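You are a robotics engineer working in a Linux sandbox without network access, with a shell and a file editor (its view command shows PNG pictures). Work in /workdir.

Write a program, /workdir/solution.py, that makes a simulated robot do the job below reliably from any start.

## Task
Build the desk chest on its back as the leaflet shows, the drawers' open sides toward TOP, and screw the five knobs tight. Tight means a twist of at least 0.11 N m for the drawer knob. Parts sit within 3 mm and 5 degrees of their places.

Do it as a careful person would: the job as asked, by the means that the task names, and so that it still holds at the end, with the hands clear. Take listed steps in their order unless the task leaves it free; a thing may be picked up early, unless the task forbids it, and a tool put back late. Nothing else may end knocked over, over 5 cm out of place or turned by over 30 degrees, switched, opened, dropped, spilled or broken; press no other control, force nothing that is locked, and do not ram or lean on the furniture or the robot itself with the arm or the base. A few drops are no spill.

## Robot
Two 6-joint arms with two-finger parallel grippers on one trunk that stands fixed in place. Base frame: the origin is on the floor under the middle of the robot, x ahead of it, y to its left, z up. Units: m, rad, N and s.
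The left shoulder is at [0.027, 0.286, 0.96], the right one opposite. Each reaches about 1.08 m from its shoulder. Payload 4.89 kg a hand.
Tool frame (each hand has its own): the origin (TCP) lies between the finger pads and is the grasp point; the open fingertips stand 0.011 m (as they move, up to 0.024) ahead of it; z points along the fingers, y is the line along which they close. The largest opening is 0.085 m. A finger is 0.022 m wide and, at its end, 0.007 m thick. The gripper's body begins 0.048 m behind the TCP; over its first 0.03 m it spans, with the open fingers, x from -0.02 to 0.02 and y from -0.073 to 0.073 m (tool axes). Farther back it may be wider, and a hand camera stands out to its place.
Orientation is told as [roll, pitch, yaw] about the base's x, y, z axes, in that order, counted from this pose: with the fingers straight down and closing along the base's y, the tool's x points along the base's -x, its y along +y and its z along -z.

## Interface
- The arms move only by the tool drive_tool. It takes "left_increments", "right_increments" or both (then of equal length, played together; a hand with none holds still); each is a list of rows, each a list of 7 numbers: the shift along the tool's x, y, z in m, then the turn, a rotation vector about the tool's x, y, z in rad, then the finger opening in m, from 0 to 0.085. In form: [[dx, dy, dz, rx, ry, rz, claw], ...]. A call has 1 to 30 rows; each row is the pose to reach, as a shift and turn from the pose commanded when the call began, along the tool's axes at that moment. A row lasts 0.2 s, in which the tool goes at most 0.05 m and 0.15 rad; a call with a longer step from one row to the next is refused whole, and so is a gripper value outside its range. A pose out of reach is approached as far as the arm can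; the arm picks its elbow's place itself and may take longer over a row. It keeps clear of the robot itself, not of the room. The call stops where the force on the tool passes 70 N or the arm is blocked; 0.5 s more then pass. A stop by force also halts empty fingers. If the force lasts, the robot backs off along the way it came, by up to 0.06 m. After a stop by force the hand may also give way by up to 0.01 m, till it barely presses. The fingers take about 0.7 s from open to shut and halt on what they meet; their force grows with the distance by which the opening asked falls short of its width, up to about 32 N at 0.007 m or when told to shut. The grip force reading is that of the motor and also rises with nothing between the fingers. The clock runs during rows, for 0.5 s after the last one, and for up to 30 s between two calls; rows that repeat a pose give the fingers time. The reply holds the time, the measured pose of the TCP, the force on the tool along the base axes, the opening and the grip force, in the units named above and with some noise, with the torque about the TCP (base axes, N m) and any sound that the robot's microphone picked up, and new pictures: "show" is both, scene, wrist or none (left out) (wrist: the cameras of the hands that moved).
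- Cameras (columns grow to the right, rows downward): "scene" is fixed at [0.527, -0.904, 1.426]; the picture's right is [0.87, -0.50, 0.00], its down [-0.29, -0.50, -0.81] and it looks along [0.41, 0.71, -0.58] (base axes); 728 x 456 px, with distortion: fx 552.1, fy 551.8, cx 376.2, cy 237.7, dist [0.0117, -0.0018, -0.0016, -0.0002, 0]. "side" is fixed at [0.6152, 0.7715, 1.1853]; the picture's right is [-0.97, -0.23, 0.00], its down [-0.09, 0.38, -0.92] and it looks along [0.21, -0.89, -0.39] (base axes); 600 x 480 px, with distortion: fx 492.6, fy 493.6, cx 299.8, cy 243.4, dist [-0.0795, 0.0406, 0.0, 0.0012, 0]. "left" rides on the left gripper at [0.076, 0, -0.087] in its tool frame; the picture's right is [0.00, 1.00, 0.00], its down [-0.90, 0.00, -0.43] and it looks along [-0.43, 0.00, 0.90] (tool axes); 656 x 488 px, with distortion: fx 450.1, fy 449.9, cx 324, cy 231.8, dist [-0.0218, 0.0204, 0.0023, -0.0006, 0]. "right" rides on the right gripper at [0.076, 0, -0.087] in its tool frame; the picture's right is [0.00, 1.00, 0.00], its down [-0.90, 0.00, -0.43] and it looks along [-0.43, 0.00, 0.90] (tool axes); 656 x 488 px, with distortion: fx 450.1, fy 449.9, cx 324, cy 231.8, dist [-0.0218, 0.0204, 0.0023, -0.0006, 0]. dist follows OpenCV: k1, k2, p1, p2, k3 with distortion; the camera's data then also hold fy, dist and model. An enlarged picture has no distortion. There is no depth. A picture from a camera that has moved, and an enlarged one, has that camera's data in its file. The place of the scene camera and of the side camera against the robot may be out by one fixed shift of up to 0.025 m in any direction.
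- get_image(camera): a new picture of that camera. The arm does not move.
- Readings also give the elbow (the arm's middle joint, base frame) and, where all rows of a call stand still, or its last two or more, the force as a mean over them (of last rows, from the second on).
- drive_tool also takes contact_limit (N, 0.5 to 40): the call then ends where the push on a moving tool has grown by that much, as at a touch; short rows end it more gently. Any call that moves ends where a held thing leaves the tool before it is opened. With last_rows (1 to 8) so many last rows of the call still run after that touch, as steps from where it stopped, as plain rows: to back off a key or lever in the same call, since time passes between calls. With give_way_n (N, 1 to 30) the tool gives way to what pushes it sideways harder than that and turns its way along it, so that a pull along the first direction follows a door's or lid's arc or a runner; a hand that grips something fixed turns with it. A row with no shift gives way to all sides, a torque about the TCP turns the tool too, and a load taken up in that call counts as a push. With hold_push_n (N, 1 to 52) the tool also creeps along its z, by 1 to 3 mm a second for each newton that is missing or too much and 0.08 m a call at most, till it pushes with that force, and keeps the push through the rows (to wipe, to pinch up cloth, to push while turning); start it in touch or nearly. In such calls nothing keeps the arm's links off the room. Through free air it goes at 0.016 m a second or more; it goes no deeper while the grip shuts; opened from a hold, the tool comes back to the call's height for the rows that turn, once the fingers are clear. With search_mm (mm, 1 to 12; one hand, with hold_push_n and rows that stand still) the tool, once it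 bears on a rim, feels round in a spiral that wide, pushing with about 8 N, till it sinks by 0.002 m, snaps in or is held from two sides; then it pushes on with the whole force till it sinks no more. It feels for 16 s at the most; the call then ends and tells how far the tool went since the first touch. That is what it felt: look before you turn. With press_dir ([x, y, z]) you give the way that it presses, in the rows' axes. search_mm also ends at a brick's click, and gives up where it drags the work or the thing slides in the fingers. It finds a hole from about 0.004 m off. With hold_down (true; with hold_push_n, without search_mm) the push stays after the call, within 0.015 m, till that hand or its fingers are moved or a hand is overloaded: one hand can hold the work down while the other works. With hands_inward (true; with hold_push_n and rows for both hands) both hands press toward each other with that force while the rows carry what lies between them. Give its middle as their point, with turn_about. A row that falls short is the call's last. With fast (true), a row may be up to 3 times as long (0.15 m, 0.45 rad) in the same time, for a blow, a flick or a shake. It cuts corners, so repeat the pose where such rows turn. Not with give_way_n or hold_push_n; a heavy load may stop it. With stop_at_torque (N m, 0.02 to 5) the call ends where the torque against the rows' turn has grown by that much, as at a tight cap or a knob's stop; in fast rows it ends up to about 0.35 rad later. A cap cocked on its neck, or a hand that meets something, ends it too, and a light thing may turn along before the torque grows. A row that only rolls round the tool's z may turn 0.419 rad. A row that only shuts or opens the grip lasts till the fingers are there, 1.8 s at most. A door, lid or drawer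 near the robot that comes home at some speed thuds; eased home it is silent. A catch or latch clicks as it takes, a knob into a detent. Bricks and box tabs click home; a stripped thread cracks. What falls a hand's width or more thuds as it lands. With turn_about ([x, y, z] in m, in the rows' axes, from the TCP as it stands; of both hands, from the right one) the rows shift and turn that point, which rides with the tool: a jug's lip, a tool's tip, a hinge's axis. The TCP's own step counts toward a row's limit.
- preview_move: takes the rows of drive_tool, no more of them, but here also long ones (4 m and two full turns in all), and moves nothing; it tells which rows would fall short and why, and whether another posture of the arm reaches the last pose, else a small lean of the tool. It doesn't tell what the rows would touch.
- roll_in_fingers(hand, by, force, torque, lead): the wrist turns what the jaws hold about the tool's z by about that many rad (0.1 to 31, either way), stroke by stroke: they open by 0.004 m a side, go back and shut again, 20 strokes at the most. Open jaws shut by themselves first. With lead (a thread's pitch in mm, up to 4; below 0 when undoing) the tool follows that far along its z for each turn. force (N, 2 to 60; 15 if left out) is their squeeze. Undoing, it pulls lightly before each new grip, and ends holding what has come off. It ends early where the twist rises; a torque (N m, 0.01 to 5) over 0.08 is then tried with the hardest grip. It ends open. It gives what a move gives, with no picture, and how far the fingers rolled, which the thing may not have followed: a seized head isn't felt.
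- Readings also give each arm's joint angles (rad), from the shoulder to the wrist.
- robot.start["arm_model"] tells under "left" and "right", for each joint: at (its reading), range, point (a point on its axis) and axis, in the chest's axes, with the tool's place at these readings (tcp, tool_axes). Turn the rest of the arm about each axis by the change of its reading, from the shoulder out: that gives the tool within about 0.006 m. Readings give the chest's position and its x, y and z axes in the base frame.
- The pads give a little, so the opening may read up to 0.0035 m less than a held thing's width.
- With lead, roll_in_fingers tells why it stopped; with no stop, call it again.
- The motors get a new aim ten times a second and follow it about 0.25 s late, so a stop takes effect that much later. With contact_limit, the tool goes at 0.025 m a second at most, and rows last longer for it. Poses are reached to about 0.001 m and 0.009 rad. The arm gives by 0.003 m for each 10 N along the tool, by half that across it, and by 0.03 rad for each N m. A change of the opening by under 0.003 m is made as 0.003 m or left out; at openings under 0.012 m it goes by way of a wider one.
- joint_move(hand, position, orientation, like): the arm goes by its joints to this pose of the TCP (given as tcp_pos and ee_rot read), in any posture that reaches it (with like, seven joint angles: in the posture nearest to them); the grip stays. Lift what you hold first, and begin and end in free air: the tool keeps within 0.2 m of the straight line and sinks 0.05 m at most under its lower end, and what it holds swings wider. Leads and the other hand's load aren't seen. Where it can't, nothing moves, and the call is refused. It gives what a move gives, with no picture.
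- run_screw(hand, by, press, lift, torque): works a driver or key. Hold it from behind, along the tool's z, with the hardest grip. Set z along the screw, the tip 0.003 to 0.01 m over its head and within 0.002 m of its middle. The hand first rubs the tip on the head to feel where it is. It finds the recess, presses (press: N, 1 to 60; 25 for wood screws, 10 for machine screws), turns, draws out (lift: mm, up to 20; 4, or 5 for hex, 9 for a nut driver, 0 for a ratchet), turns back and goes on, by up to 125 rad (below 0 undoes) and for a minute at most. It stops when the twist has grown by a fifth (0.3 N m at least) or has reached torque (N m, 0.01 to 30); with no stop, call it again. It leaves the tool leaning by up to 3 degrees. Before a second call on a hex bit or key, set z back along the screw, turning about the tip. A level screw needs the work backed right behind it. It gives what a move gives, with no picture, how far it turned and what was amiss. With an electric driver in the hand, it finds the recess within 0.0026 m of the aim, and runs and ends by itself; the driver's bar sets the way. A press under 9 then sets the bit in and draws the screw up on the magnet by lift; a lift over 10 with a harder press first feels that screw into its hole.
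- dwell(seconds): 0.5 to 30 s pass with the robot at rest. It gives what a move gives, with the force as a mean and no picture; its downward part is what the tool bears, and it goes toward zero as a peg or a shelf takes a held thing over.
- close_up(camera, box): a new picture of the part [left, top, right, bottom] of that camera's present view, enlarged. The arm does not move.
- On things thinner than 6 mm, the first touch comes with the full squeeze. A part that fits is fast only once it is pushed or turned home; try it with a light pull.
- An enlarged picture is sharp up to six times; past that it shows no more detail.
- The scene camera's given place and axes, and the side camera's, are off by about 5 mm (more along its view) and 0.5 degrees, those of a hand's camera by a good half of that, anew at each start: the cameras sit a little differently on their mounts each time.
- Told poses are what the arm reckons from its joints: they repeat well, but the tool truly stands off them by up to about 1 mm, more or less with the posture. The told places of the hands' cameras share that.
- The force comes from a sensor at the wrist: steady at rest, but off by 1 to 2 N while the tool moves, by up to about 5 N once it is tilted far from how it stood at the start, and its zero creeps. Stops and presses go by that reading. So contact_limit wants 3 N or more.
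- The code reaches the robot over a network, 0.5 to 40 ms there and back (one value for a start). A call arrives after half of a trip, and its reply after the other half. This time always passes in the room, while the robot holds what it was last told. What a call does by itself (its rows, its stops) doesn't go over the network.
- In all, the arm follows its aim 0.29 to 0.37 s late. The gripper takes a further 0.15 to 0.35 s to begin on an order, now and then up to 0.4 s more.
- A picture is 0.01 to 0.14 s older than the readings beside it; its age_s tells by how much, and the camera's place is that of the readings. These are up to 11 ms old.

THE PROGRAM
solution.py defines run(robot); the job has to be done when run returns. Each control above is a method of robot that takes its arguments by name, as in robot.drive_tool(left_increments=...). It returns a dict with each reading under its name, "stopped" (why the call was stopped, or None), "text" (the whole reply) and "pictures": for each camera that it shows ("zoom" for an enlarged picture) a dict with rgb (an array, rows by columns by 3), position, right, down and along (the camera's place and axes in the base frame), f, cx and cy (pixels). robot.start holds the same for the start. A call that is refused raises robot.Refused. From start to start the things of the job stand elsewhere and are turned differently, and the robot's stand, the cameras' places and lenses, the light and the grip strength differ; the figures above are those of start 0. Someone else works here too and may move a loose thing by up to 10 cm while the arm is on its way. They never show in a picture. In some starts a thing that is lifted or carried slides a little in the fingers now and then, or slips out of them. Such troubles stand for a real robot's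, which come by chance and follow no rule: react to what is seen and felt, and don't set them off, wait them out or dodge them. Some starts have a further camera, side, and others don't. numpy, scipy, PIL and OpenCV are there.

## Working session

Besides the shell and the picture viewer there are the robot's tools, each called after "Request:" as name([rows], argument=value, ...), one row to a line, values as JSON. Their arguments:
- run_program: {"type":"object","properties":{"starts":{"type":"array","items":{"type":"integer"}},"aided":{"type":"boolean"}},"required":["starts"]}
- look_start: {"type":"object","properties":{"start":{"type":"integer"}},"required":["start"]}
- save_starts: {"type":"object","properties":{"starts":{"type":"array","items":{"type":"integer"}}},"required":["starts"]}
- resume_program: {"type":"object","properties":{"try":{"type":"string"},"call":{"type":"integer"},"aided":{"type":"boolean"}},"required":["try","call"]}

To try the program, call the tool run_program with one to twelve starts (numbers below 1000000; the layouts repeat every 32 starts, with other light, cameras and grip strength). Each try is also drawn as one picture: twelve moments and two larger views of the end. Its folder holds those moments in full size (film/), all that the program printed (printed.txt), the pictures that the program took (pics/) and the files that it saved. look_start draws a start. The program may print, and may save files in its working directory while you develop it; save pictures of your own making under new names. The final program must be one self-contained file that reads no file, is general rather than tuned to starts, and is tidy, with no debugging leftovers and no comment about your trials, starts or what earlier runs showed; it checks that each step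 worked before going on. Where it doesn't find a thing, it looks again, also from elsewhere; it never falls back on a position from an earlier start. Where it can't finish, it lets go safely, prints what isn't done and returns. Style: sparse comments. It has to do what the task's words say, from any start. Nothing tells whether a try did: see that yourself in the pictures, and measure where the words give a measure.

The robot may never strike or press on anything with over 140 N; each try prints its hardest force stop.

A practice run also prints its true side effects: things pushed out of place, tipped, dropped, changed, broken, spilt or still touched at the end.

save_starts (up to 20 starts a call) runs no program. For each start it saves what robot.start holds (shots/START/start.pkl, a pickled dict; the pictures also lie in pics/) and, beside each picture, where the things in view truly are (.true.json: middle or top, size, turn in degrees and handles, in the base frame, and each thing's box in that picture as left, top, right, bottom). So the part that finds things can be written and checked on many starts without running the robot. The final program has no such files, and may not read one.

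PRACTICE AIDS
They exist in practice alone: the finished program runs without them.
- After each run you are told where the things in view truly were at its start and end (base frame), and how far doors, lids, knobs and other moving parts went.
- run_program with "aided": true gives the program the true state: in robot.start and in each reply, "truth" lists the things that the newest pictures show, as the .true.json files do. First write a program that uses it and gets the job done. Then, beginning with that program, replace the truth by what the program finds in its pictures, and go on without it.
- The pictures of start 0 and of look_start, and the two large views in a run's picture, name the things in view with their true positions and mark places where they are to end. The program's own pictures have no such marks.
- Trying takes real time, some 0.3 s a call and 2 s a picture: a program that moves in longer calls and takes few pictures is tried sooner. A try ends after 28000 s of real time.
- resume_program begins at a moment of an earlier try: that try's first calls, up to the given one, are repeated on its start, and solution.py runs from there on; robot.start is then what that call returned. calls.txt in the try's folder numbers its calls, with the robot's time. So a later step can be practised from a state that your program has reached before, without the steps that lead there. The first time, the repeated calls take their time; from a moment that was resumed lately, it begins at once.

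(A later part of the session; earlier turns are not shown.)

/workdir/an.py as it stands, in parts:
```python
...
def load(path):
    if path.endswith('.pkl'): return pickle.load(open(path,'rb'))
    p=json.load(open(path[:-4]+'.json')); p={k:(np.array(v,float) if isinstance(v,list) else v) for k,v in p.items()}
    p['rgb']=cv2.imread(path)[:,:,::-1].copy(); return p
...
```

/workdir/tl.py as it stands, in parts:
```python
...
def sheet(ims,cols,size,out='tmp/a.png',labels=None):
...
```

```bash
cd /workdir && cat src/a_base.py src/b_shapes.py src/c_vision.py
```

```text
"""Builds the desk chest on its back: carcass, drawers, knobs.

All work is planned in the frame of the station: origin on the bench under the middle of the back
panel's grooves, x from TOP toward the feet, z up. Each arm measures that frame for itself.
Poses are 4 x 4 matrices; most functions also take stacks of them.
"""
import itertools
import math
from collections import namedtuple
from functools import cached_property, lru_cache, partial

import cv2
import numpy as np
from scipy.optimize import least_squares
from scipy.spatial.transform import Rotation

PI = math.pi
X, Y, Z = np.eye(3)
DOWN = np.diag([-1.0, 1.0, -1.0, 1.0])
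OPEN = 0.085
inv = np.linalg.inv
norm = np.linalg.norm


class Trouble(Exception):
    """A step did not work."""


class Dropped(Trouble):
    """The load has left the fingers."""


# ---------------------------------------------------------------- geometry

def vectors(*parts):
    return np.stack(np.broadcast_arrays(*parts), -1).astype(float)


def table(*columns):
    """All combinations of the values, one to a row."""
    return np.stack(np.meshgrid(*columns, indexing="ij"), -1).reshape(-1, len(columns))


def unit(v):
    return v / np.maximum(norm(v, axis=-1, keepdims=True), 1e-12)


def frame(position=(0, 0, 0), turn=(0, 0, 0)):
    position, turn = np.broadcast_arrays(position, turn)
    T = np.zeros(turn.shape[:-1] + (4, 4))
    T[..., :3, :3] = Rotation.from_rotvec(np.array(turn, float).reshape(-1, 3)).as_matrix().reshape(T[..., :3, :3].shape)
    T[..., :3, 3], T[..., 3, 3] = position, 1
    return T


def upright(position, yaw=0.0):
    return frame(position, vectors(0, 0, yaw))


def tool(position, yaw=0.0, pitch=0.0, roll=0.0):
    """A pose of the tool. Pitch tilts it about the closing line; below 0 the camera goes down."""
    return upright(position, yaw) @ frame(turn=vectors(0, pitch, 0)) @ frame(turn=vectors(roll, 0, 0)) @ DOWN


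def turn_of(T):
    return Rotation.from_matrix(T[..., :3, :3].reshape(-1, 3, 3)).as_rotvec().reshape(T[..., 0, :3].shape)


def place(T):
    return T[..., :3, 3]


def shifted(T, x=0.0, y=0.0, z=0.0):
    return frame(vectors(x, y, z)) @ T


def turned(T, turn, about):
    return frame(about, turn) @ frame(-np.asarray(about)) @ T


def carry(T, points):
    points = np.asarray(points, float)
    return points @ np.swapaxes(T[..., :3, :3], -1, -2) + (T[..., None, :3, 3] if points.ndim > 1 else place(T))


def wrap(angle):
    return (angle + PI) % (2 * PI) - PI


def yaw_of(T):
    """The part of a pose's turn that is about the upright."""
    return math.atan2(T[1, 0] - T[0, 1], T[0, 0] + T[1, 1])


def between(start, end, step, swing, turns=0):
    """Poses along a straight line, without its start; the yaw goes the short way, plus some whole turns."""
    yaw = yaw_of(end @ inv(start)) + 2 * PI * turns
    tilt, shift = turn_of(upright(0 * Z, -yaw) @ end @ inv(start)), place(end) - place(start)
    count = max(1, math.ceil(max(norm(shift) / step, math.hypot(yaw, norm(tilt)) / swing) - 0.01))
    shares = np.arange(1, count + 1) / count
    poses = upright(0 * Z, shares * yaw) @ frame(turn=shares[:, None] * tilt) @ start
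    poses[:, :3, 3] = place(start) + shares[:, None] * shift
    return poses


Box = namedtuple("Box", "pose half")


def block(x, y, z):
    low, high = np.transpose([x, y, z])
    return Box(frame((low + high) / 2), (high - low) / 2)


def corners(box):
    return carry(box.pose, table((-1, 1), (-1, 1), (-1, 1)) * box.half)


def clearance(centres, radii, boxes, far=0.06):
    """The least distance of each set of balls from the boxes; below 0 where they overlap."""
    sets = centres.reshape(-1, *centres.shape[-2:])
    least, reach = np.full(len(sets), far), np.reshape(radii, (-1, 1)) + far
    low, high = (sets - reach).min(1), (sets + reach).max(1)
    for box in boxes:
        extent = abs(box.pose[:3, :3]) @ box.half
        near = np.all((place(box.pose) + extent > low) & (place(box.pose) - extent < high), 1)
        if near.any():
            x, y, z = abs(box.pose[:3, :3].T @ (sets[near] - place(box.pose)).reshape(-1, 3).T) - box.half[:, None]
            distance = np.sqrt(sum(np.maximum(v, 0) ** 2 for v in (x, y, z))) + np.minimum(np.maximum(np.maximum(x, y), z), 0)
            least[near] = np.minimum(least[near], (distance.reshape(-1, sets.shape[1]) - radii).min(1))
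    return least.reshape(centres.shape[:-2])


def headroom(centres, radii, boxes, margin, step=0.005, most=0.3):
    """How far each set of balls has to rise to clear the boxes by the margin."""
    rise, low = np.zeros(len(centres)), np.arange(len(centres))
    while len(low):
        short = margin - clearance(centres[low] + rise[low, None, None] * Z, radii, boxes, margin)
        rise[low] += np.maximum(short, step) * (short > 1e-4)
        low = low[(short > 1e-4) & (rise[low] <= most)]
    return rise


def ray_hits(box, eye, rays):
    """How many lengths of each ray it takes from the eye to the box."""
    origin, rays = (eye - place(box.pose)) @ box.pose[:3, :3], rays @ box.pose[:3, :3] + 1e-12
    one, other = (box.half - origin) / rays, (-box.half - origin) / rays
    enters, leaves = np.minimum(one, other).max(-1), np.maximum(one, other).min(-1)
    return np.where((enters < leaves) & (leaves > 0), enters, np.inf)


def level_grid(centre, reach, step):
    """Points on a level plane; the rows go along x, the columns along y."""
    x, y = (np.arange(-round(r / step), round(r / step) + 1) * step for r in np.broadcast_to(reach, 2))
    return vectors(x[:, None], y, 0) + centre


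def fingertip(gap):
    """How far the fingertips stand ahead of the TCP."""
    return 0.024 - 0.013 * (gap / OPEN) ** 2


def hand_balls(gap, slack=0.0):
    """Centres and radii of balls that fill the hand as it shuts by the slack to the gap; the fingers come first."""
    tip, pad = fingertip(gap), np.minimum(gap + slack, OPEN) / 2
    knuckle = tip - 0.089 - 0.1 * gap
    pairs = [(0.0075, pad + 0.0035, tip - 0.0035, 0.0035), (0.0045, pad + 0.007, tip - 0.013, 0.007),
             (0.0045, pad + 0.007, tip - 0.025, 0.007), (0.007, pad + 0.010, tip - 0.042, 0.009),
             (0.004, pad + 0.023, tip - 0.049, 0.008), (0.012, pad / 2 + 0.0125, tip / 2 - 0.061, 0.007)]
    finger = [(sign * x, y, z, r) for x, y, z, r in pairs for sign in (-1, 1)]
    finger += [(0, pad / 2 + 0.040, (tip - 0.049 + knuckle) / 2, 0.011), (0, 0.057, knuckle, 0.012)]
    body = [(0.008, 0, -0.060, 0.012), (-0.008, 0, -0.060, 0.012), (0, 0, -0.125, 0.044), (0, 0, -0.175, 0.046),
            (-0.045, 0, -0.098, 0.026), (0.087, 0, -0.097, 0.022)]
    balls = finger + [(x, -y, z, r) for x, y, z, r in finger] + body
    return np.stack([vectors(x + 0 * pad, y, z) for x, y, z, _ in balls], -2), np.array([ball[3] for ball in balls])


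# ---------------------------------------------------------------- the shapes of the things

HALF_TURNS = frame(turn=PI * np.array([0 * X, X, Y, Z]))
SPINS = upright(0 * Z, np.arange(36) * PI / 18)
PANEL_TOP, RACK_TOP, RIM = 0.010, 0.018, 0.095
KNOB_WIDTH, STUD, DRAWER_HEIGHT = 0.023, 0.009, 0.085


def edge_points(a, b, one, other, spacing=0.004):
    """Points along an edge, each with the edge's direction and the normals of its two faces."""
    a, b = np.array(a, float), np.array(b, float)
    count = max(1, round(norm(b - a) / spacing))
    return [(a + (b - a) * (k + 0.5) / count, unit(b - a), one, other) for k in range(count)]


def prism_edges(outline, bottom, top, spacing=0.004):
    """The edges of an upright prism on an anticlockwise outline, without the hollow upright ones."""
    points = vectors(*np.transpose(outline), 0)
    outward = unit(np.cross(np.roll(points, -1, 0) - points, Z))
    edges = []
    for a, b, before, out in zip(points, np.roll(points, -1, 0), np.roll(outward, 1, 0), outward):
        edges += edge_points(a + top * Z, b + top * Z, out, Z, spacing)
        edges += edge_points(a + bottom * Z, b + bottom * Z, out, -Z, spacing)
        if np.cross(before, out)[2] > 0.5:
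            edges += edge_points(a + bottom * Z, a + top * Z, before, out, spacing)
    return edges


def rectangle(length, width):
    return np.array([(-1, -1), (1, -1), (1, 1), (-1, 1)]) * (length / 2, width / 2)


def notches(places, y, mouth, bottom, depth):
    """Corners of notches in a face at y, in anticlockwise order."""
    way = -np.sign(y)
    return [(x + way * dx / 2, y + way * dy) for x in sorted(places, reverse=y > 0)
            for dx, dy in ((-mouth, 0), (-bottom, depth), (bottom, depth), (mouth, 0))]


def tongue(x, thickness, root):
    """Corners of a board's end at x with its dovetail, in anticlockwise order."""
    way = np.sign(x)
    half = [(0, thickness), (0, root), (0.006, root + 0.002)]
    return ([(x + way * dx, -way * dy / 2) for dx, dy in half] + [(x + way * dx, way * dy / 2) for dx, dy in half[::-1]])


def face_points(box, faces=(X, -X, Y, -Y, Z, -Z)):
    """Points on faces of a box, in the form of points on edges."""
    grids = [[[way] if way else np.linspace(-1, 1, 3 + 2 * int(half / 0.03) + 2)[1:-1] for way, half in zip(face, box.half)]
             for face in faces]
    return np.array([(point, face, face, face) for face, grid in zip(faces, grids)
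                     for point in carry(box.pose, table(*grid) * box.half)])


def pale(red, yellow):
    """Like the next two, it takes hues as measured against those of the back panel."""
    return (red > -0.13) & (red < 0.08 + 0.6 * yellow) & (red > 0.4 * yellow - 0.13)


def brown(red, yellow):
    return (red > -0.1) & (red > 0.02 + 0.55 * yellow)


def brass(red, yellow):
    return (yellow > 0.28) & (red < 0.5 * yellow - 0.08)


class Shape:
    """A kind of thing, in a frame at its middle with z up as it stands in the chest."""

    def __init__(self, name, body, edges, turns=(0,), solids=None, guide=0.085, skin=None):
        self.name, self.body, self.guide = name, body, guide
        self.skin = skin or {pale: face_points(body)}
        self.edges, self.turns, self.solids = np.array(edges), HALF_TURNS[list(turns)], solids or [body]
        self.variants = HALF_TURNS[{1: [0, 1, 2, 3], 2: [0, 3], 4: [0]}[len(turns)]]
        self.height = 2 * body.half[2]
        self.core = carry(body.pose, table(*(np.linspace(-1, 1, 2 + int(half / 0.012)) * max(half - 0.004, 0.001)
                                             for half in body.half)))

    def boxes(self, T):
        return [Box(T @ box.pose, box.half) for box in self.solids]


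def prism(name, outline, length, width, height, turns, guide=0.085, tint=pale):
    body = block(length, (-width / 2, width / 2), (-height / 2, height / 2))
    return Shape(name, body, prism_edges(outline, -height / 2, height / 2), turns, None, guide, {tint: face_points(body)})


def board(name, front, back):
    outline = (notches(back, -0.006, 0.011, 0.011, 0.003) + tongue(0.1165, 0.012, 0.008)
               + notches(front, 0.006, 0.011, 0.011, 0.003) + tongue(-0.1165, 0.012, 0.008))
    return prism(name, outline, (-0.1165, 0.1165), 0.012, 0.085, (0, 2))


def drawer(name, length):
    """The front is up and the open side toward -y."""
    x, y, z, front, wall = length / 2, 0.025, DRAWER_HEIGHT / 2, DRAWER_HEIGHT / 2 - 0.010, 0.005
    edges = prism_edges(rectangle(length, 2 * y), -z, z)
    ring = vectors(*rectangle(length, 2 * y).T, front)
    for a, b, out in zip(ring, np.roll(ring, -1, 0), (-Y, X, Y, -X)):
        edges += edge_points(a, b, out, out)
    mouth = [(wall - x, -y, front), (wall - x, -y, wall - z), (x - wall, -y, wall - z), (x - wall, -y, front)]
    for a, b in zip(mouth, mouth[1:]):
        edges += edge_points(a, b, -Y, -Y)
    solids = [block((-x, x), (-y, y), (front, z)), block((-x, x), (y - wall, y), (-z, z)),
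              block((-x, x), (-y, y), (-z, wall - z)), block((-x, wall - x), (-y, y), (-z, z)),
              block((x - wall, x), (-y, y), (-z, z)), block((-0.003, 0.003), (-0.003, 0.003), (z, z + STUD))]
    skin = {brown: face_points(solids[0]), pale: face_points(block((-x, x), (-y, y), (-z, front)), (X, -X, Y, -Y, -Z))}
    return Shape(name, block((-x, x), (-y, y), (-z, z)), edges, solids=solids, skin=skin)


def knob():
    profile = np.array([(3, -11.5), (8.5, -11.5), (8.5, -8), (6, -3), (11.5, -0.5), (11.5, 7.7), (7.9, 11.8), (0, 11.8)]) / 1000
    normals = unit(np.diff(profile, axis=0)[:, ::-1] * (1, -1))
    edges = []
    for k, angle in itertools.product((0, 1, 2, 4, 5, 6), np.arange(0, 2 * PI, PI / 12)):
        spin = np.array([(math.cos(angle), math.sin(angle), 0), Z])
        edges.append((profile[k] @ spin, np.cross(Z, spin[0]), normals[max(k - 1, 0)] @ spin, normals[k] @ spin))
    solids = [block((-0.0105, 0.0105), (-0.0105, 0.0105), (-0.0005, 0.010)), block((-0.006, 0.006), (-0.006, 0.006), (-0.0115, 0))]
    return Shape("knob", block(*[(-0.0115, 0.0115)] * 3), edges, solids=solids, guide=STUD,
                 skin={brass: np.array([(point, Z, Z, -Z) for point in table(*[(-0.006, 0, 0.006)] * 2, (-0.007, 0.004))])})


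SLOTS = (-0.069, -0.006, 0.057)
SIDE = prism("side", [(-0.0825, -0.007), *tongue(0.0765, 0.014, 0.007), *notches(SLOTS, 0.007, 0.009, 0.011, 0.0065),
                      (-0.0825, 0.007)], (-0.0825, 0.0765), 0.014, 0.090, (0,), guide=0.005)
FLOOR, TOP, SHELF = board("floor", [0], []), board("top", [], [-0.0405, 0.0405]), board("shelf", [-0.0405, 0.0405], [0])
DIVIDER = prism("divider", rectangle(0.056, 0.010), (-0.028, 0.028), 0.010, 0.085, (0, 1, 2, 3))
FOOT = prism("foot", [*rectangle(0.0194, 0.0274), (-0.0097, 0.004), (-0.0035, 0.005), (-0.0035, -0.005), (-0.0097, -0.004)],
             (-0.010, 0.010), 0.028, 0.085, (0, 1), tint=brown)
SMALL, WIDE, KNOB = drawer("small drawer", 0.070), drawer("wide drawer", 0.110), knob()
LEAFLET = prism("leaflet", rectangle(0.42, 0.002), (-0.21, 0.21), 0.002, 0.297, (0,))
BOARDS, DRAWERS = (FLOOR, TOP, SHELF), (SMALL, WIDE)

BENCH = block((-0.25, 0.45), (-0.65, 0.6), (-0.05, 0))
FIXTURES = [BENCH, block((-0.0907, 0.0963), (-0.14, 0.14), (0, PANEL_TOP)), block((-0.111, 0.117), (-0.048, 0.048), (0, PANEL_TOP)),
            block((-0.043, 0.033), (-0.16, 0.16), (0, PANEL_TOP)), block((-0.203, 0.14), (0.187, 0.453), (0, RACK_TOP))]


# ---------------------------------------------------------------- pictures

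BINS = 8


def redness(rgb):
    return (rgb[..., 0] - rgb[..., 1]) / (rgb[..., 0] + rgb[..., 1] + 10)


def yellowness(rgb):
    return (rgb[..., 1] - rgb[..., 2]) / (rgb[..., 1] + rgb[..., 2] + 10)


def sample(image, pixels):
    flat = pixels.reshape(-1, 2).astype(np.float32)
    rows = np.resize(flat, (len(flat) // 512 + 1, 512, 2))
    values = cv2.remap(image, rows[..., 0], rows[..., 1], cv2.INTER_LINEAR, borderMode=cv2.BORDER_REPLICATE)
    return values.reshape(-1, *image.shape[2:])[:len(flat)].reshape(pixels.shape[:-1] + image.shape[2:])


def told_pose(picture):
    axes = np.stack([picture["right"], picture["down"], picture["along"]], 1)
    return frame(picture["position"], Rotation.from_matrix(axes).as_rotvec())

< truncated lines 340-514 >
... seen = sight.trace(points, T)
                rgb = sample(sight.view.rgb, pixels[seen])
                right.extend(tint(*sight.view.hues(rgb[rgb[:, 0] < 245])))
            shares.append(np.mean(right))
        return min(shares)

    def score(self, shape, T):
        return self.match(shape.edges, T) * min(1, 0.4 + 0.75 * self.tinted(shape, T))

    def best(self, edges, poses, count, maps="loose"):
        scores = np.concatenate([self.match(edges, part, maps) for part in np.array_split(poses, len(poses) // 2000 + 1)])
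        return poses[np.argsort(-scores)[:count]]

    def refine(self, shape, T, freedom=(0.004,) * 3 + (0.05,) * 3, axes=np.eye(4), slacks=(5, 4, 3, 2, 1.5, 1.5)):
        """Draws the pose onto the nearest edges. The freedom is that of shifts and turns in axes fixed to the shape."""
        moved = np.zeros(6)
        for slack in slacks:
            offsets, rows, pivot = np.arange(-slack - 1, slack + 1.1, 0.5), [], T @ axes
            for sight in self.sights:
                view = sight.view
                pixels, along, seen = sight.trace(shape.edges, T)
                if not seen.any():
                    continue
                points, pixels, along = carry(T, shape.edges[seen, 0]), pixels[seen], along[seen]
                across = unit(along[:, ::-1] * (1, -1))
                spots = pixels[:, None] + offsets[:, None] * across[:, None]
                spots[..., 1] += direction_bin(along)[:, None] * view.size[1]
                profile = sample(view.contrast.reshape(-1, view.size[0]), spots) / 255
                left, here, right = profile[:, :-4], profile[:, 2:-2], profile[:, 4:]
                merit = here * (here >= profile[:, 1:-3]) * (here > profile[:, 3:-1]) * np.exp(-0.5 * (offsets[2:-2] / slack) ** 2)
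                at = np.arange(len(points)), merit.argmax(1)
                miss = offsets[2:-2][at[1]] + np.clip((right - left)[at] / (4 * here - 2 * left - 2 * right + 1e-6)[at], -0.5, 0.5)
                pull = vectors(*(across * view.focal).T, -np.sum(across * (pixels - view.middle), 1))
                pull = pull @ view.pose[:3, :3].T / ((points - view.eye) @ view.pose[:3, 2])[:, None] @ pivot[:3, :3]
                rows.append(np.c_[pull, np.cross(carry(inv(pivot), points), pull), miss, merit[at] ** 2])
            if not rows:
                break
            slopes, misses, merits = np.split(np.concatenate(rows), [6, 7], 1)
            stiffness, step = 4 / np.square(np.maximum(freedom, 1e-6)), np.zeros((6, 1))
            for width in (2, 0.7, 0.4, 0.3):
                weighted = slopes * merits / (1 + ((misses - slopes @ step) / (width * slack)) ** 2) ** 2
                step = np.linalg.solve(weighted.T @ slopes + np.diag(stiffness), weighted.T @ misses - (stiffness * moved)[:, None])
            moved += step[:, 0]
            T = pivot @ frame(*step.reshape(2, 3)) @ inv(axes)
        return T

    def lines(self, centre, reach, count):
        """Straight edges in space, near the centre, on which the views agree."""
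        sides = []
        for sight in self.sights:
            ends = sight.view.segments
            middles, bins = ends.mean(1), direction_bin(ends[:, 1] - ends[:, 0])
            rays = unit(sight.view.rays(ends))
            near = norm(np.cross(centre - sight.view.eye, unit(rays.sum(1))), axis=1) < reach + 0.05
            keep = near & (sight.lookup(sight.taken, middles, bins) == 0) & (sight.lookup(sight.depth, middles / 2) > 0)
            sides.append((sight.view.eye, rays[keep], unit(np.cross(rays[keep, 0], rays[keep, 1]))))
        found = [np.zeros((0, 2, 3))]
        for (eye, rays, planes), (other_eye, other_rays, other_planes) in itertools.permutations(sides, 2):
            lengths = (other_planes @ (other_eye - eye)) / (rays @ other_planes.T + 1e-9)
            ends = np.swapaxes(eye + lengths[..., None] * rays[:, :, None], 1, 2)
            inside = (norm(ends.mean(2) - centre, axis=-1) < reach) & (ends[..., 2].min(-1) > -0.004)
            mine, theirs = np.nonzero(inside & (abs(planes @ other_planes.T) < 0.97) & (ends[..., 2].max(-1) < 0.22))
            ends = ends[mine, theirs]
            aim, span = unit(ends.mean(1) - other_eye), other_rays[theirs]
            found.append(ends[np.sum((aim - span[:, 0]) * (aim - span[:, 1]), 1) < 0])
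        ends = np.concatenate(found)
        points = ends[:, :1] + np.linspace(0.1, 0.9, 6)[:, None] * (ends[:, 1:] - ends[:, :1])
        free = clearance(points[:, ::5, None], 0, self.solids + FIXTURES[-1:], 0.005).max(1) > 0.004
        ends, points, support = ends[free], points[free], np.zeros(free.sum())
        for sight in self.sights:
            pixels = sight.view.project(points)
            seen = sight.in_front(pixels, (points - sight.view.eye) @ sight.view.pose[:3, 2])
            values = sight.lookup(sight.tight, pixels, direction_bin(pixels[:, -1] - pixels[:, 0])[:, None]) / 255
            support += np.mean((np.minimum(values, 0.6) - 0.2) * seen, 1)
        lengths = norm(ends[:, 1] - ends[:, 0], axis=1)
        worth, lines = (support - 0.7) * np.sqrt(lengths) * (lengths < 0.26), []
        while len(lines) < count and len(worth) and worth.max() > 0:
            lines.append(ends[worth.argmax()])
            worth[np.minimum(*(norm(ends - line, axis=-1).max(1) for line in (lines[-1], lines[-1][::-1]))) < 0.008] = 0
        return lines

    def fits(self, shape, poses):
        """Whether the shape would be clear of what is known."""
        return clearance(carry(poses, shape.core), 0, self.solids, 0.001) > -0.002

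    def box_poses(self, shape, lines):
        """Poses of the shape's body with a corner at the end of a line and an edge along it."""
        poses, spin = [np.zeros((0, 4, 4))], frame(turn=np.arange(0, 2 * PI, 0.06)[:, None] * X)
        for a, b in lines + [line[::-1] for line in lines]:
            along = unit(b - a)
            side = unit(np.cross(along, Z if abs(along[2]) < 0.9 else X))
            corner = np.r_[np.c_[along, side, np.cross(along, side), a], [[0, 0, 0, 1]]]
            for order in itertools.permutations(range(3)):
                half = shape.body.half[list(order)]
                if 0.5 * half[0] < norm(b - a) < 2 * half[0] + 0.008:
                    inner = frame(half)
                    inner[:3, :3] = np.eye(3)[list(order)] * np.linalg.det(np.eye(3)[list(order)])
                    poses.append(corner @ spin @ inner)
        return np.concatenate(poses)

    def box_candidates(self, shape, lines):
        half = shape.body.half
        outline = np.array(prism_edges(rectangle(*2 * half[:2]), -half[2], half[2], half.max() / 3))
        poses = self.box_poses(shape, lines)
        poses = self.best(outline, poses[place(poses)[:, 2] - abs(poses[:, 2, :3]) @ half > -0.005], 1500)
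        poses = poses[self.fits(shape, poses @ inv(shape.body.pose))][:500]
        return (poses[:, None] @ shape.variants @ inv(shape.body.pose)).reshape(-1, 4, 4)

    def standing_drawers(self, shape, centre, reach):
        """Places where a brown front of that size lies at the height of a standing drawer."""
        step, (length, width, height) = 0.002, shape.body.half
        grid = level_grid((*centre[:2], DRAWER_HEIGHT - 0.002), reach, step)
        total, seen = np.zeros((2,) + grid.shape[:2], np.float32)
        for sight in self.sights:
            rgb, shown = sight.view.colours(grid), sight.view.shows(grid)
            total += np.clip((redness(rgb) - 0.6 * yellowness(rgb)) / 0.08, -0.2, 1) * shown
            seen += shown
        yaws, scores = np.arange(0, PI, PI / 36), []
        for yaw in yaws:
            x, y, _ = abs(np.moveaxis(carry(upright(0 * Z, -yaw), level_grid(0 * Z, 0.075, step)), -1, 0))
            beyond = np.maximum(x - length, y - width)
            rim, ring = (beyond > -0.010) & (beyond < -0.001), (beyond > 0.003) & (beyond < 0.011)
            parts = [(0.5, beyond < 0), (0.5, rim), (-0.5, ring & (x > length)), (-0.5, ring & (y > width))]
            scores.append(cv2.filter2D(total / np.maximum(seen, 1), -1, sum(weight * mask / mask.sum() for weight, mask in parts)))
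        spots, yaws = grid.reshape(-1, 3) * (1, 1, 0) + height * Z, yaws[np.argmax(scores, 0)].ravel()
        return [upright(spots[k], yaws[k]) for k in peaks((np.max(scores, 0) * (seen > 0)).ravel(), spots, 0.3, 0.05)]

    def brass_spots(self, centre, reach, top=0.125):
        """Places that look like brass in all views."""
        x, y = (np.arange(-r, r + 0.001, 0.005) for r in np.broadcast_to(reach, 2))
        spots = table(centre[0] + x, centre[1] + y, np.arange(0.0115, top, 0.005))
        votes, seen = np.zeros((2, len(spots)))
        for sight in self.sights:
            view = sight.view
            shiny = np.float32(brass(*view.hues(view.rgb)) | (view.rgb[..., 1] > 250))
            pixels = view.project(spots)
            shown = sight.in_front(pixels, (spots - view.eye) @ view.pose[:3, 2])
            blob = cv2.GaussianBlur(shiny, (0, 0), 5) - 0.7 * cv2.blur(shiny, (70, 70))
            votes, seen = votes + sight.lookup(blob, pixels) * shown, seen + shown
        votes = votes / (seen + 0.7) * (clearance(spots[:, None], 0.007, self.solids, 0.001) > 0)
        return spots[list(itertools.islice(peaks(votes, spots, 0.2, 0.018), 10))]

    def knob_at(self, spot):
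        """The pose of a knob near the spot: standing, on its head or lying, unless it is clearly none of these."""
        fits, shifts = [], frame(spot + table(*[(-0.003, 0, 0.003)] * 3))[:, None]
        for tilts, give in ((0,), 0), ((PI,), 0), ((1.33,), 0), (np.arange(1, 12) * PI / 12, 0.2):
            attitudes = [upright(0 * Z, yaw) @ frame(turn=tilt * Y) for tilt in tilts
                         for yaw in np.linspace(0, 2 * PI, 1 + round(24 * math.sin(tilt)), False)]
            for T in distinct(KNOB, self.best(KNOB.edges[::2], (shifts @ attitudes).reshape(-1, 4, 4), 100), 3):
                freedom = (0.004,) * 3 + (give, give, 0.2 * (len(attitudes) > 1))
                T = self.refine(KNOB, T, freedom, level_axes(T), (4, 3, 2, 1.5))
                fits.append((self.score(KNOB, T) - 0.3 * give, T))
        T = max(fits, key=lambda fit: fit[0])[1]
        return T @ upright(0 * Z, math.atan2(T[2, 1], T[2, 0]))

    def variant(self, shape, T):
        """The best fit among the ways that the shape can lie in the box that it fills at T."""
        poses = [self.refine(shape, T @ shape.body.pose @ turn @ inv(shape.body.pose), slacks=(3, 2, 1.5, 1.5))
                 for turn in shape.variants]
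        total, count = self.tally(shape.edges, np.array(poses))
        return poses[np.argmax(total * [min(1, 0.4 + 0.75 * self.tinted(shape, T)) for T in poses] - 0.35 * count)]

    def open_side(self, shape, T):
        """Counts the views that show a standing drawer open toward its -y, less those that show it open toward its +y."""
        votes, (length, width, top) = 0, shape.body.half
        middle, under = np.linspace(-1, 1, 15) * (length - 0.012), top - np.linspace(0.014, 0.022, 5)
        for sight in self.sights:
            eye = carry(inv(T), sight.view.eye)
            side, rim = np.sign(eye[1]), length - np.array([0.002, 0.003])
            patches = [carry(T, table(x, side * width, z)) for x, z in
                       ((middle, under), (middle, top - np.array([0.004, 0.005, 0.006])), (rim, under), (-rim, under))]
            points = np.concatenate(patches)
            if abs(eye[1]) > 0.3 * norm(eye) and sight.in_front(sight.view.project(points), (points - sight.view.eye) @ sight.view.pose[:3, 2]).all():
                inside, front, *rims = (math.log(np.median(sight.view.colours(patch)[:, 1]) + 5) for patch in patches)
                votes -= side * (inside - min(rims) < -0.3 and inside - front < 0.75)
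                votes += side * (inside - min(rims) > -0.12 and inside - front > 0.8)
        return votes

    def ranked(self, shape, poses):
        return sorted([(self.score(shape, T), T) for T in poses if self.fits(shape, T)], key=lambda pair: -pair[0])

    def search(self, shape, centre, reach, count=10):
        """Likely poses of the shape near the centre, each with its score, the best first."""
        if shape is KNOB:
            return self.ranked(KNOB, map(self.knob_at, self.brass_spots(centre, reach)))
        poses = self.box_candidates(shape, self.lines(centre, reach, 5 * count))
        poses = distinct(shape, self.best(shape.edges[::3], poses, len(poses)), count)
        return self.ranked(shape, [self.variant(shape, self.refine(shape, T)) for T in poses])


def level_axes(T):
    """Axes in the frame of T that are those of the station."""
    return inv(T) @ frame(place(T))


def peaks(scores, places, least, apart):
    scores = scores.copy()
    while scores.max() > least:
        best = scores.argmax()
        yield best
        scores[norm(places - places[best], axis=-1) < apart] = least


def distinct(shape, poses, count):
    """The first few of the poses that are not nearly the same as one before them."""
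    chosen = []
    while len(poses) and len(chosen) < count:
        chosen.append(poses[0])
        relative, half = inv(poses[0]) @ poses, shape.body.half
        swing = 0.012 * norm(relative[:, :3, 2] - Z, axis=1) if shape is KNOB else abs(abs(relative[:, :3, :3]) @ half - half).max(1)
        poses = poses[norm(place(relative), axis=1) + swing > 0.008]
    return chosen


def find_stud(view, front, within=0.004):
    """The foot of a grey stud near that point of a drawer's front, if one shows."""
    step = 0.00025
    grid = level_grid(front + STUD / 2 * Z, within + 0.009, step)
    if not view.shows(grid[::8, ::8]).all():
        return None
    rgb = view.colours(grid)
    warmth = (rgb[..., 0] - rgb[..., 2]) / (rgb[..., 0] + rgb[..., 2] + 10)
    sight = front - view.eye
    lean, at = sight[:2] / sight[2] * STUD / 2, level_grid(0 * Z, 0.009, step)[..., :2]
    radius = norm(at - np.clip(at @ lean / (lean @ lean + 1e-12), -1, 1)[..., None] * lean, axis=-1)
    stud, ring = radius < 0.0029, (radius > 0.0031) & (radius < 0.005)
    scores = cv2.filter2D(warmth, -1, (ring / ring.sum() - stud / stud.sum()).astype(np.float32))
    scores[norm((grid - front)[..., :2], axis=-1) > within] = 0
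    return grid[np.unravel_index(scores.argmax(), scores.shape)] - STUD / 2 * Z if scores.max() > 0.1 else None


def find_leaflet(views):
    """Finds the foot of the leaflet, then its sides."""
    scene, edges = Scene(views, []), LEAFLET.edges
    stance = frame(turn=0.52 * Y) @ upright(LEAFLET.body.half * Z, PI / 2)
    foot = edges[(edges[:, 0, 2] < -0.148) & (abs(edges[:, 0, 0]) < 0.12) & (edges[:, 0, 1] > 0)][::3]
    x, yaw = table(np.arange(0.11, 0.27, 0.0015), np.arange(-0.3, 0.3, 0.01)).T
    T, = scene.best(foot, upright(vectors(x, 0.08, 0), yaw) @ stance, 1)
    T, = scene.best(edges[(edges[:, 1, 2] == 1)][::3], T @ frame(np.arange(-0.2, 0.2, 0.001)[:, None] * X), 1)
    return scene.refine(LEAFLET, T)
```

```bash
cd /workdir && cat tl.py && ls runs/038_start71 | head -30 && ls runs/038_start71/pics | head -20
```

```text
import sys, glob, pickle, types, os, time, re
src=''.join(open('/workdir/src/'+f).read() for f in sorted(os.listdir('/workdir/src')) if f[1]=='_' and f.endswith('.py'))
open('/workdir/tmp/_all.py','w').write(src); exec(compile(src,'/workdir/tmp/_all.py','exec'))
np.set_printoptions(suppress=True, linewidth=200, precision=4)
def loadv(f,station=None,mount=None):
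    d=pickle.load(open(f[:-4]+'.pkl','rb')); p=dict(d['picture']); p['rgb']=cv2.imread(f[:-4]+'.png')[:,:,::-1].copy()
    a=types.SimpleNamespace(station=d['station'] if station is None else station,mount=d['mount'] if mount is None else mount,cast=d['cast'] if 'cast' in d else cast_of(f),camera=d['camera'] if 'camera' in d else inv(d['station']@d['tool'])@told_pose(p),gap=d.get('gap',0.085),pose=d.get('tool',np.eye(4)))
    a.told=d['station']@d['tool'] if len(d.get('state',{}).get('arms',[[]])[0])==6 else told_pose(p)@inv(a.camera)
    v=View(p,a); v.d=d; v.name=f; T=d['truth']; v.truth=T if isinstance(T,list) or T is None else T['things']; return v
class FakeRobot:
    def __init__(s,n=0): s.start=pickle.load(open(f'/workdir/shots/{n}/start.pkl','rb'))
def draw(sight,shape,T,k=3,pad=15,dots=True):
    v=sight.view; px,_,ok=sight.trace(shape.edges,T); lo=np.maximum(px.min(0)-pad,0).astype(int); hi=np.minimum(px.max(0)+pad,v.size).astype(int)
    if (hi-lo).min()<4: return np.zeros((10,10,3),np.uint8)
    im=cv2.resize((255*(v.rgb[lo[1]:hi[1],lo[0]:hi[0],::-1].clip(0,255)/255)**0.8).astype(np.uint8),None,fx=k,fy=k,interpolation=cv2.INTER_CUBIC)
    if dots:
        for p in px[ok]: cv2.circle(im,tuple((((p-lo+0.5)*k-0.5)*16).astype(int).tolist()),20,(255,255,0),-1,cv2.LINE_AA,4)
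    return im
def sheet(ims,cols,size,out='tmp/a.png',labels=None):
    cells=[]
    for i,im in enumerate(ims):
        s=min(size[0]/im.shape[1],size[1]/im.shape[0]); r=cv2.resize(im,None,fx=s,fy=s,interpolation=cv2.INTER_AREA); c=np.zeros((size[1],size[0],3),np.uint8); c[:r.shape[0],:r.shape[1]]=r[:size[1],:size[0]]
        if labels: cv2.putText(c,labels[i],(2,12),0,0.42,(255,255,255),3); cv2.putText(c,labels[i],(2,12),0,0.42,(0,0,200),1)
        cells.append(c)
    while len(cells)%cols: cells.append(cells[0]*0)
    cv2.imwrite(out,np.vstack([np.hstack(cells[i:i+cols]) for i in range(0,len(cells),cols)]))

_casts={}
def cast_of(f):
    key=os.path.dirname(f),f[-5]
    if key not in _casts:
        _casts[key]=np.zeros(2)
        fs=sorted(glob.glob(key[0]+f'/*_cal_{key[1]}.png'))[1:9]
        if fs:
            last=pickle.load(open(fs[-1][:-4]+'.pkl','rb'))
            _casts[key]=colour_cast([loadv(g,last['station'],last['mount']) for g in fs])
        else: _casts[key]=np.array([0.13,0.29])
    return _casts[key]
def bench_at(f):
    st=pickle.load(open(f,'rb')); st=st.get('state',st); seats=list(itertools.chain(*STEPS)); job=Job(FakeRobot()); b=job.bench; b.leaflet=st['leaflet']
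    for a,v in zip(b.arms,st['arms']): a.station,a.mount,a.aim=v[:3]; a.told=a.aim
    for t,(p,l,s) in zip(b.things,st['things']): t.pose,t.lost,t.seat,t.sure=p,l,None if s is None else seats[s],True
    return job,b
001_cal_l.pkl
001_cal_l.png
002_cal_l.pkl
002_cal_l.png
003_cal_l.pkl
003_cal_l.png
004_cal_l.pkl
004_cal_l.png
005_cal_l.pkl
005_cal_l.png
006_cal_l.pkl
006_cal_l.png
007_cal_l.pkl
007_cal_l.png
008_cal_l.pkl
008_cal_l.png
009_cal_l.pkl
009_cal_l.png
010_cal_r.pkl
010_cal_r.png
011_cal_r.pkl
011_cal_r.png
012_cal_r.pkl
012_cal_r.png
013_cal_r.pkl
013_cal_r.png
014_cal_r.pkl
014_cal_r.png
015_cal_r.pkl
015_cal_r.png
000_left.json
000_left.png
000_right.json
000_right.png
000_scene.json
000_scene.png
000_side.json
000_side.png
004_left.json
004_left.png
006_left.json
006_left.png
009_left.json
009_left.png
011_left.json
011_left.png
014_left.json
014_left.png
016_left.json
016_left.png
```

```bash
cd /workdir && sed -n 25,205p src/c_vision.py
```

```text
    return frame(picture["position"], Rotation.from_matrix(axes).as_rotvec())


class View:
    """A hand camera's picture, without distortion, and the poses of camera and tool in the station frame."""

    def __init__(self, picture, arm):
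        self.focal = np.array([picture["f"], picture.get("fy", picture["f"])])
        self.middle = np.array([picture["cx"], picture["cy"]])
        self.size = np.array(picture["rgb"].shape[1::-1])
        lens = np.c_[np.r_[np.diag(self.focal), [[0, 0]]], [*self.middle, 1]]
        maps = cv2.initUndistortRectifyMap(lens, np.array(picture.get("dist", [0.0] * 5)), None, lens, self.size, cv2.CV_32F)
        self.rgb = cv2.remap(picture["rgb"].astype(np.float32), *maps, cv2.INTER_CUBIC, borderMode=cv2.BORDER_REPLICATE).clip(0)
        self.told, self.cast = arm.told, arm.cast
        self.locate(arm)
        self.fingers = np.zeros(self.size[::-1], np.uint8)
        self.hide(self.tool, arm.gap)

    def hide(self, hand, gap):
        """Marks what a hand at that pose covers."""
        centres, radii = hand_balls(gap)
        for centre, radius in zip(carry(hand, centres[:-4]), radii):
            depth = (centre - self.eye) @ self.pose[:3, 2]
            if depth > 0.02:
                cv2.circle(self.fingers, self.project(centre).astype(int).tolist(), int((radius + 0.003) / depth * self.focal[0]), 1, -1)

    def locate(self, arm):
        self.tool = inv(arm.station) @ self.told
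        self.pose = self.tool @ arm.camera @ arm.mount

    @property
    def eye(self):
        return place(self.pose)

    def project(self, points, pose=None):
        pose = self.pose if pose is None else pose
        local = (np.asarray(points, float) - place(pose)) @ pose[:3, :3]
        return local[..., :2] / np.maximum(local[..., 2:], 1e-3) * self.focal + self.middle

    def rays(self, pixels):
        return vectors(*np.moveaxis((pixels - self.middle) / self.focal, -1, 0), 1) @ self.pose[:3, :3].T

    def shows(self, points, border=3):
        pixels = self.project(points)
        return np.all((pixels >= border) & (pixels < self.size - border), -1) & (sample(self.fingers, pixels) == 0)

    def colours(self, points):
        return sample(self.rgb, self.project(points))

    def hues(self, rgb):
        """How much redder and how much yellower than the back panel the colours are."""
        return np.moveaxis(-np.diff(np.log(rgb + 5)) - self.cast, -1, 0)

    @cached_property
    def tones(self):
        """Brightness and two colour differences, on a logarithmic scale."""
        return np.log(self.rgb + 20) @ np.float32([[1 / 3, 1, 0.5], [1 / 3, -1, 0.5], [1 / 3, 0, -1]])

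    @cached_property
    def contrast(self):
        """The strength of an edge at each pixel, from 0 to 255, for each direction that it may run in."""
        x, y = np.meshgrid(*[np.arange(-5, 6)] * 2)
        layers = []
        for angle in np.arange(BINS) * PI / BINS:
            along, across = x * math.cos(angle) + y * math.sin(angle), y * math.cos(angle) - x * math.sin(angle)
            kernel = across * np.exp(-across ** 2 / 1.8 - along ** 2 / 10)
            layers.append(norm(cv2.filter2D(self.tones, -1, kernel * 2 / abs(kernel).sum()), axis=-1))
        layers = np.array(layers)
        layers *= np.clip(4 * layers / (layers.max(0) + 1e-6) - 2.4, 0, 1)
        return (255 * layers / (layers + 0.08)).astype(np.uint8)

    @cached_property
    def ridges(self):
        """The same, on the middle lines of the edges alone."""
        layers = []
        for k, layer in enumerate(self.contrast):
            across = [(1, 0), (1, -1), (0, 1), (1, 1)][round(k * 4 / BINS) % 4]
            beside = [np.roll(layer, np.multiply(across, way), (0, 1)) for way in (-1, 1)]
            layers.append(layer * (layer >= np.maximum(*beside)))
        return np.array(layers)

    @cached_property
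    def segments(self):
        """The ends of the straight edges in the picture."""
        found = [cv2.createLineSegmentDetector().detect(np.clip(128 + 110 * (layer - np.median(layer)), 0, 255).astype(np.uint8))[0]
                 for layer in np.moveaxis(self.tones, -1, 0)[:2]]
        ends = np.concatenate([lines.reshape(-1, 2, 2) for lines in found if lines is not None] + [np.zeros((0, 2, 2))])
        return ends[norm(ends[:, 1] - ends[:, 0], axis=1) > 12]


def direction_bin(along):
    return np.rint(np.arctan2(along[..., 1], along[..., 0]) * (BINS / PI)).astype(int) % BINS


class Sight:
    """A view together with what is known to stand in it, which hides other things and accounts for edges."""

    def __init__(self, view, known):
        self.view = view
        self.depth = np.full(view.fingers[::2, ::2].shape, np.inf)
        rays = view.rays(vectors(*np.indices(self.depth.shape)[::-1]) * 2 + 0.5)
        for box in FIXTURES[1:] + [box for shape, T in known for box in shape.boxes(T)]:
            pixels = np.clip(view.project(corners(box)) / 2, 0, view.size // 2).astype(int)
            window = tuple(slice(low, high + 1) for low, high in zip(pixels.min(0)[::-1], pixels.max(0)[::-1]))
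            self.depth[window] = np.minimum(self.depth[window], ray_hits(box, view.eye, rays[window]))
        self.depth[view.fingers[::2, ::2] > 0] = -1
        self.depth[:2], self.depth[-2:], self.depth[:, :2], self.depth[:, -2:] = -1, -1, -1, -1
        self.taken = np.zeros(view.contrast.shape, np.uint8)
        for shape, T in known:
            pixels, along, seen = self.trace(shape.edges, T)
            for pixel, way in zip(pixels[seen], along[seen]):
                for k in direction_bin(way) + np.array([-1, 0, 1]):
                    cv2.line(self.taken[k % BINS], *np.rint([pixel - 2 * way, pixel + 2 * way]).astype(int).tolist(), 1, 3)

    def lookup(self, image, pixels, *layer):
        column, row = np.moveaxis(np.clip(np.rint(pixels), 0, np.array(image.shape[:-3:-1]) - 1).astype(int), -1, 0)
        return image[(*layer, row, column)]

    def in_front(self, pixels, depths):
        return (depths < self.lookup(self.depth, pixels / 2 - 0.25) + 0.004) & (depths > 0.02)

    def trace(self, edges, T):
        """Pixels of the edges' points, the way that a millimetre of edge runs there, and which points show."""
        view = self.view
        relative = inv(view.pose) @ T
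        local, ways = carry(relative, edges[:, 0]), edges[:, 1] @ np.swapaxes(relative[..., :3, :3], -1, -2)
        depths = np.maximum(local[..., 2:], 1e-3)
        flat = local[..., :2] / depths
        pixels = flat * view.focal + view.middle
        along = (ways[..., :2] - flat * ways[..., 2:]) / depths * (view.focal / 1000)
        eye = np.einsum("...j,...jk->...k", view.eye - place(T), T[..., :3, :3])
        facing = np.maximum(*(eye @ edges[:, k].T - np.sum(edges[:, 0] * edges[:, k], -1) for k in (2, 3)))
        return pixels, along, (facing > 0.04 * depths[..., 0]) & self.in_front(pixels, depths[..., 0])

    def spread(self, slack):
        """How well an edge that nothing known accounts for lies near each pixel, from 0 to 255."""
        fresh = (self.view.ridges >> self.taken).reshape(-1, self.view.size[0])
        wide = [cv2.dilate(fresh, cv2.getStructuringElement(cv2.MORPH_ELLIPSE, (2 * r + 1,) * 2)) for r in (slack - 1, slack)]
        return (wide[0] // 2 + wide[1] // 2).reshape(self.taken.shape)

    @cached_property
    def loose(self):
        return self.spread(3)

    @cached_property
    def tight(self):
        return self.spread(2)


class Scene:
    """Finds shapes in several views."""

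    def __init__(self, views, known):
        self.sights = [Sight(view, known) for view in views]
        self.solids = FIXTURES[:-1] + [box for shape, T in known for box in shape.boxes(T)]

    def tally(self, edges, poses, maps="tight"):
        """For each pose, how much of the edges lies on edges in the pictures, and how much of them shows."""
        total, count = np.zeros((2,) + poses.shape[:-2])
        for sight in self.sights:
            pixels, along, seen = sight.trace(edges, poses)
            weights = seen * np.minimum(norm(along, axis=-1), 1) / len(edges) / len(self.sights)
            total += np.sum(sight.lookup(getattr(sight, maps), pixels, direction_bin(along)) * weights, -1) / 255
            count += weights.sum(-1)
        return total, count

    def match(self, edges, poses, maps="tight"):
        total, count = self.tally(edges, poses, maps)
        return total / (count + 0.04)

    def tinted(self, shape, T):
        """The share of the shape's surface that has the right colour, for the worst of its colours."""
        shares = []
        for tint, points in shape.skin.items():
            right = [True, True]
            for sight in self.sights:
                pixels, _, seen = sight.trace(points, T)
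                rgb = sample(sight.view.rgb, pixels[seen])
                right.extend(tint(*sight.view.hues(rgb[rgb[:, 0] < 245])))
            shares.append(np.mean(right))
        return min(shares)
```

```bash
cd /workdir && python3 -c "
from tl import *
ims=[cv2.imread(f) for f in sorted(glob.glob('runs/038_start71/02[2-5]*_l.png'))+sorted(glob.glob('runs/038_start71/00[23]*_l.png'))]
sheet(ims,3,(440,330))
for f in sorted(glob.glob('runs/038*/025_*.pkl')):
    d=pickle.load(open(f,'rb')); print(f, d['cast'])
"
```

```text
runs/038_start64/025_study_l.pkl [0.1377 0.279 ]
runs/038_start65/025_study_l.pkl [0.1374 0.2712]
runs/038_start66/025_study_l.pkl [0.0975 0.1773]
runs/038_start67/025_study_l.pkl [0.1184 0.2757]
runs/038_start69/025_study_l.pkl [0.1349 0.2746]
runs/038_start70/025_study_l.pkl [0.1114 0.2262]
runs/038_start71/025_study_l.pkl [0.183 0.355]
runs/038_start73/025_study_l.pkl [0.1272 0.2695]
runs/038_start74/025_study_l.pkl [0.1277 0.2983]
runs/038_start75/025_study_l.pkl [0.1606 0.2791]
runs/038_start77/025_study_l.pkl [0.1189 0.2274]
runs/038_start79/025_study_l.pkl [0.0993 0.2156]
```

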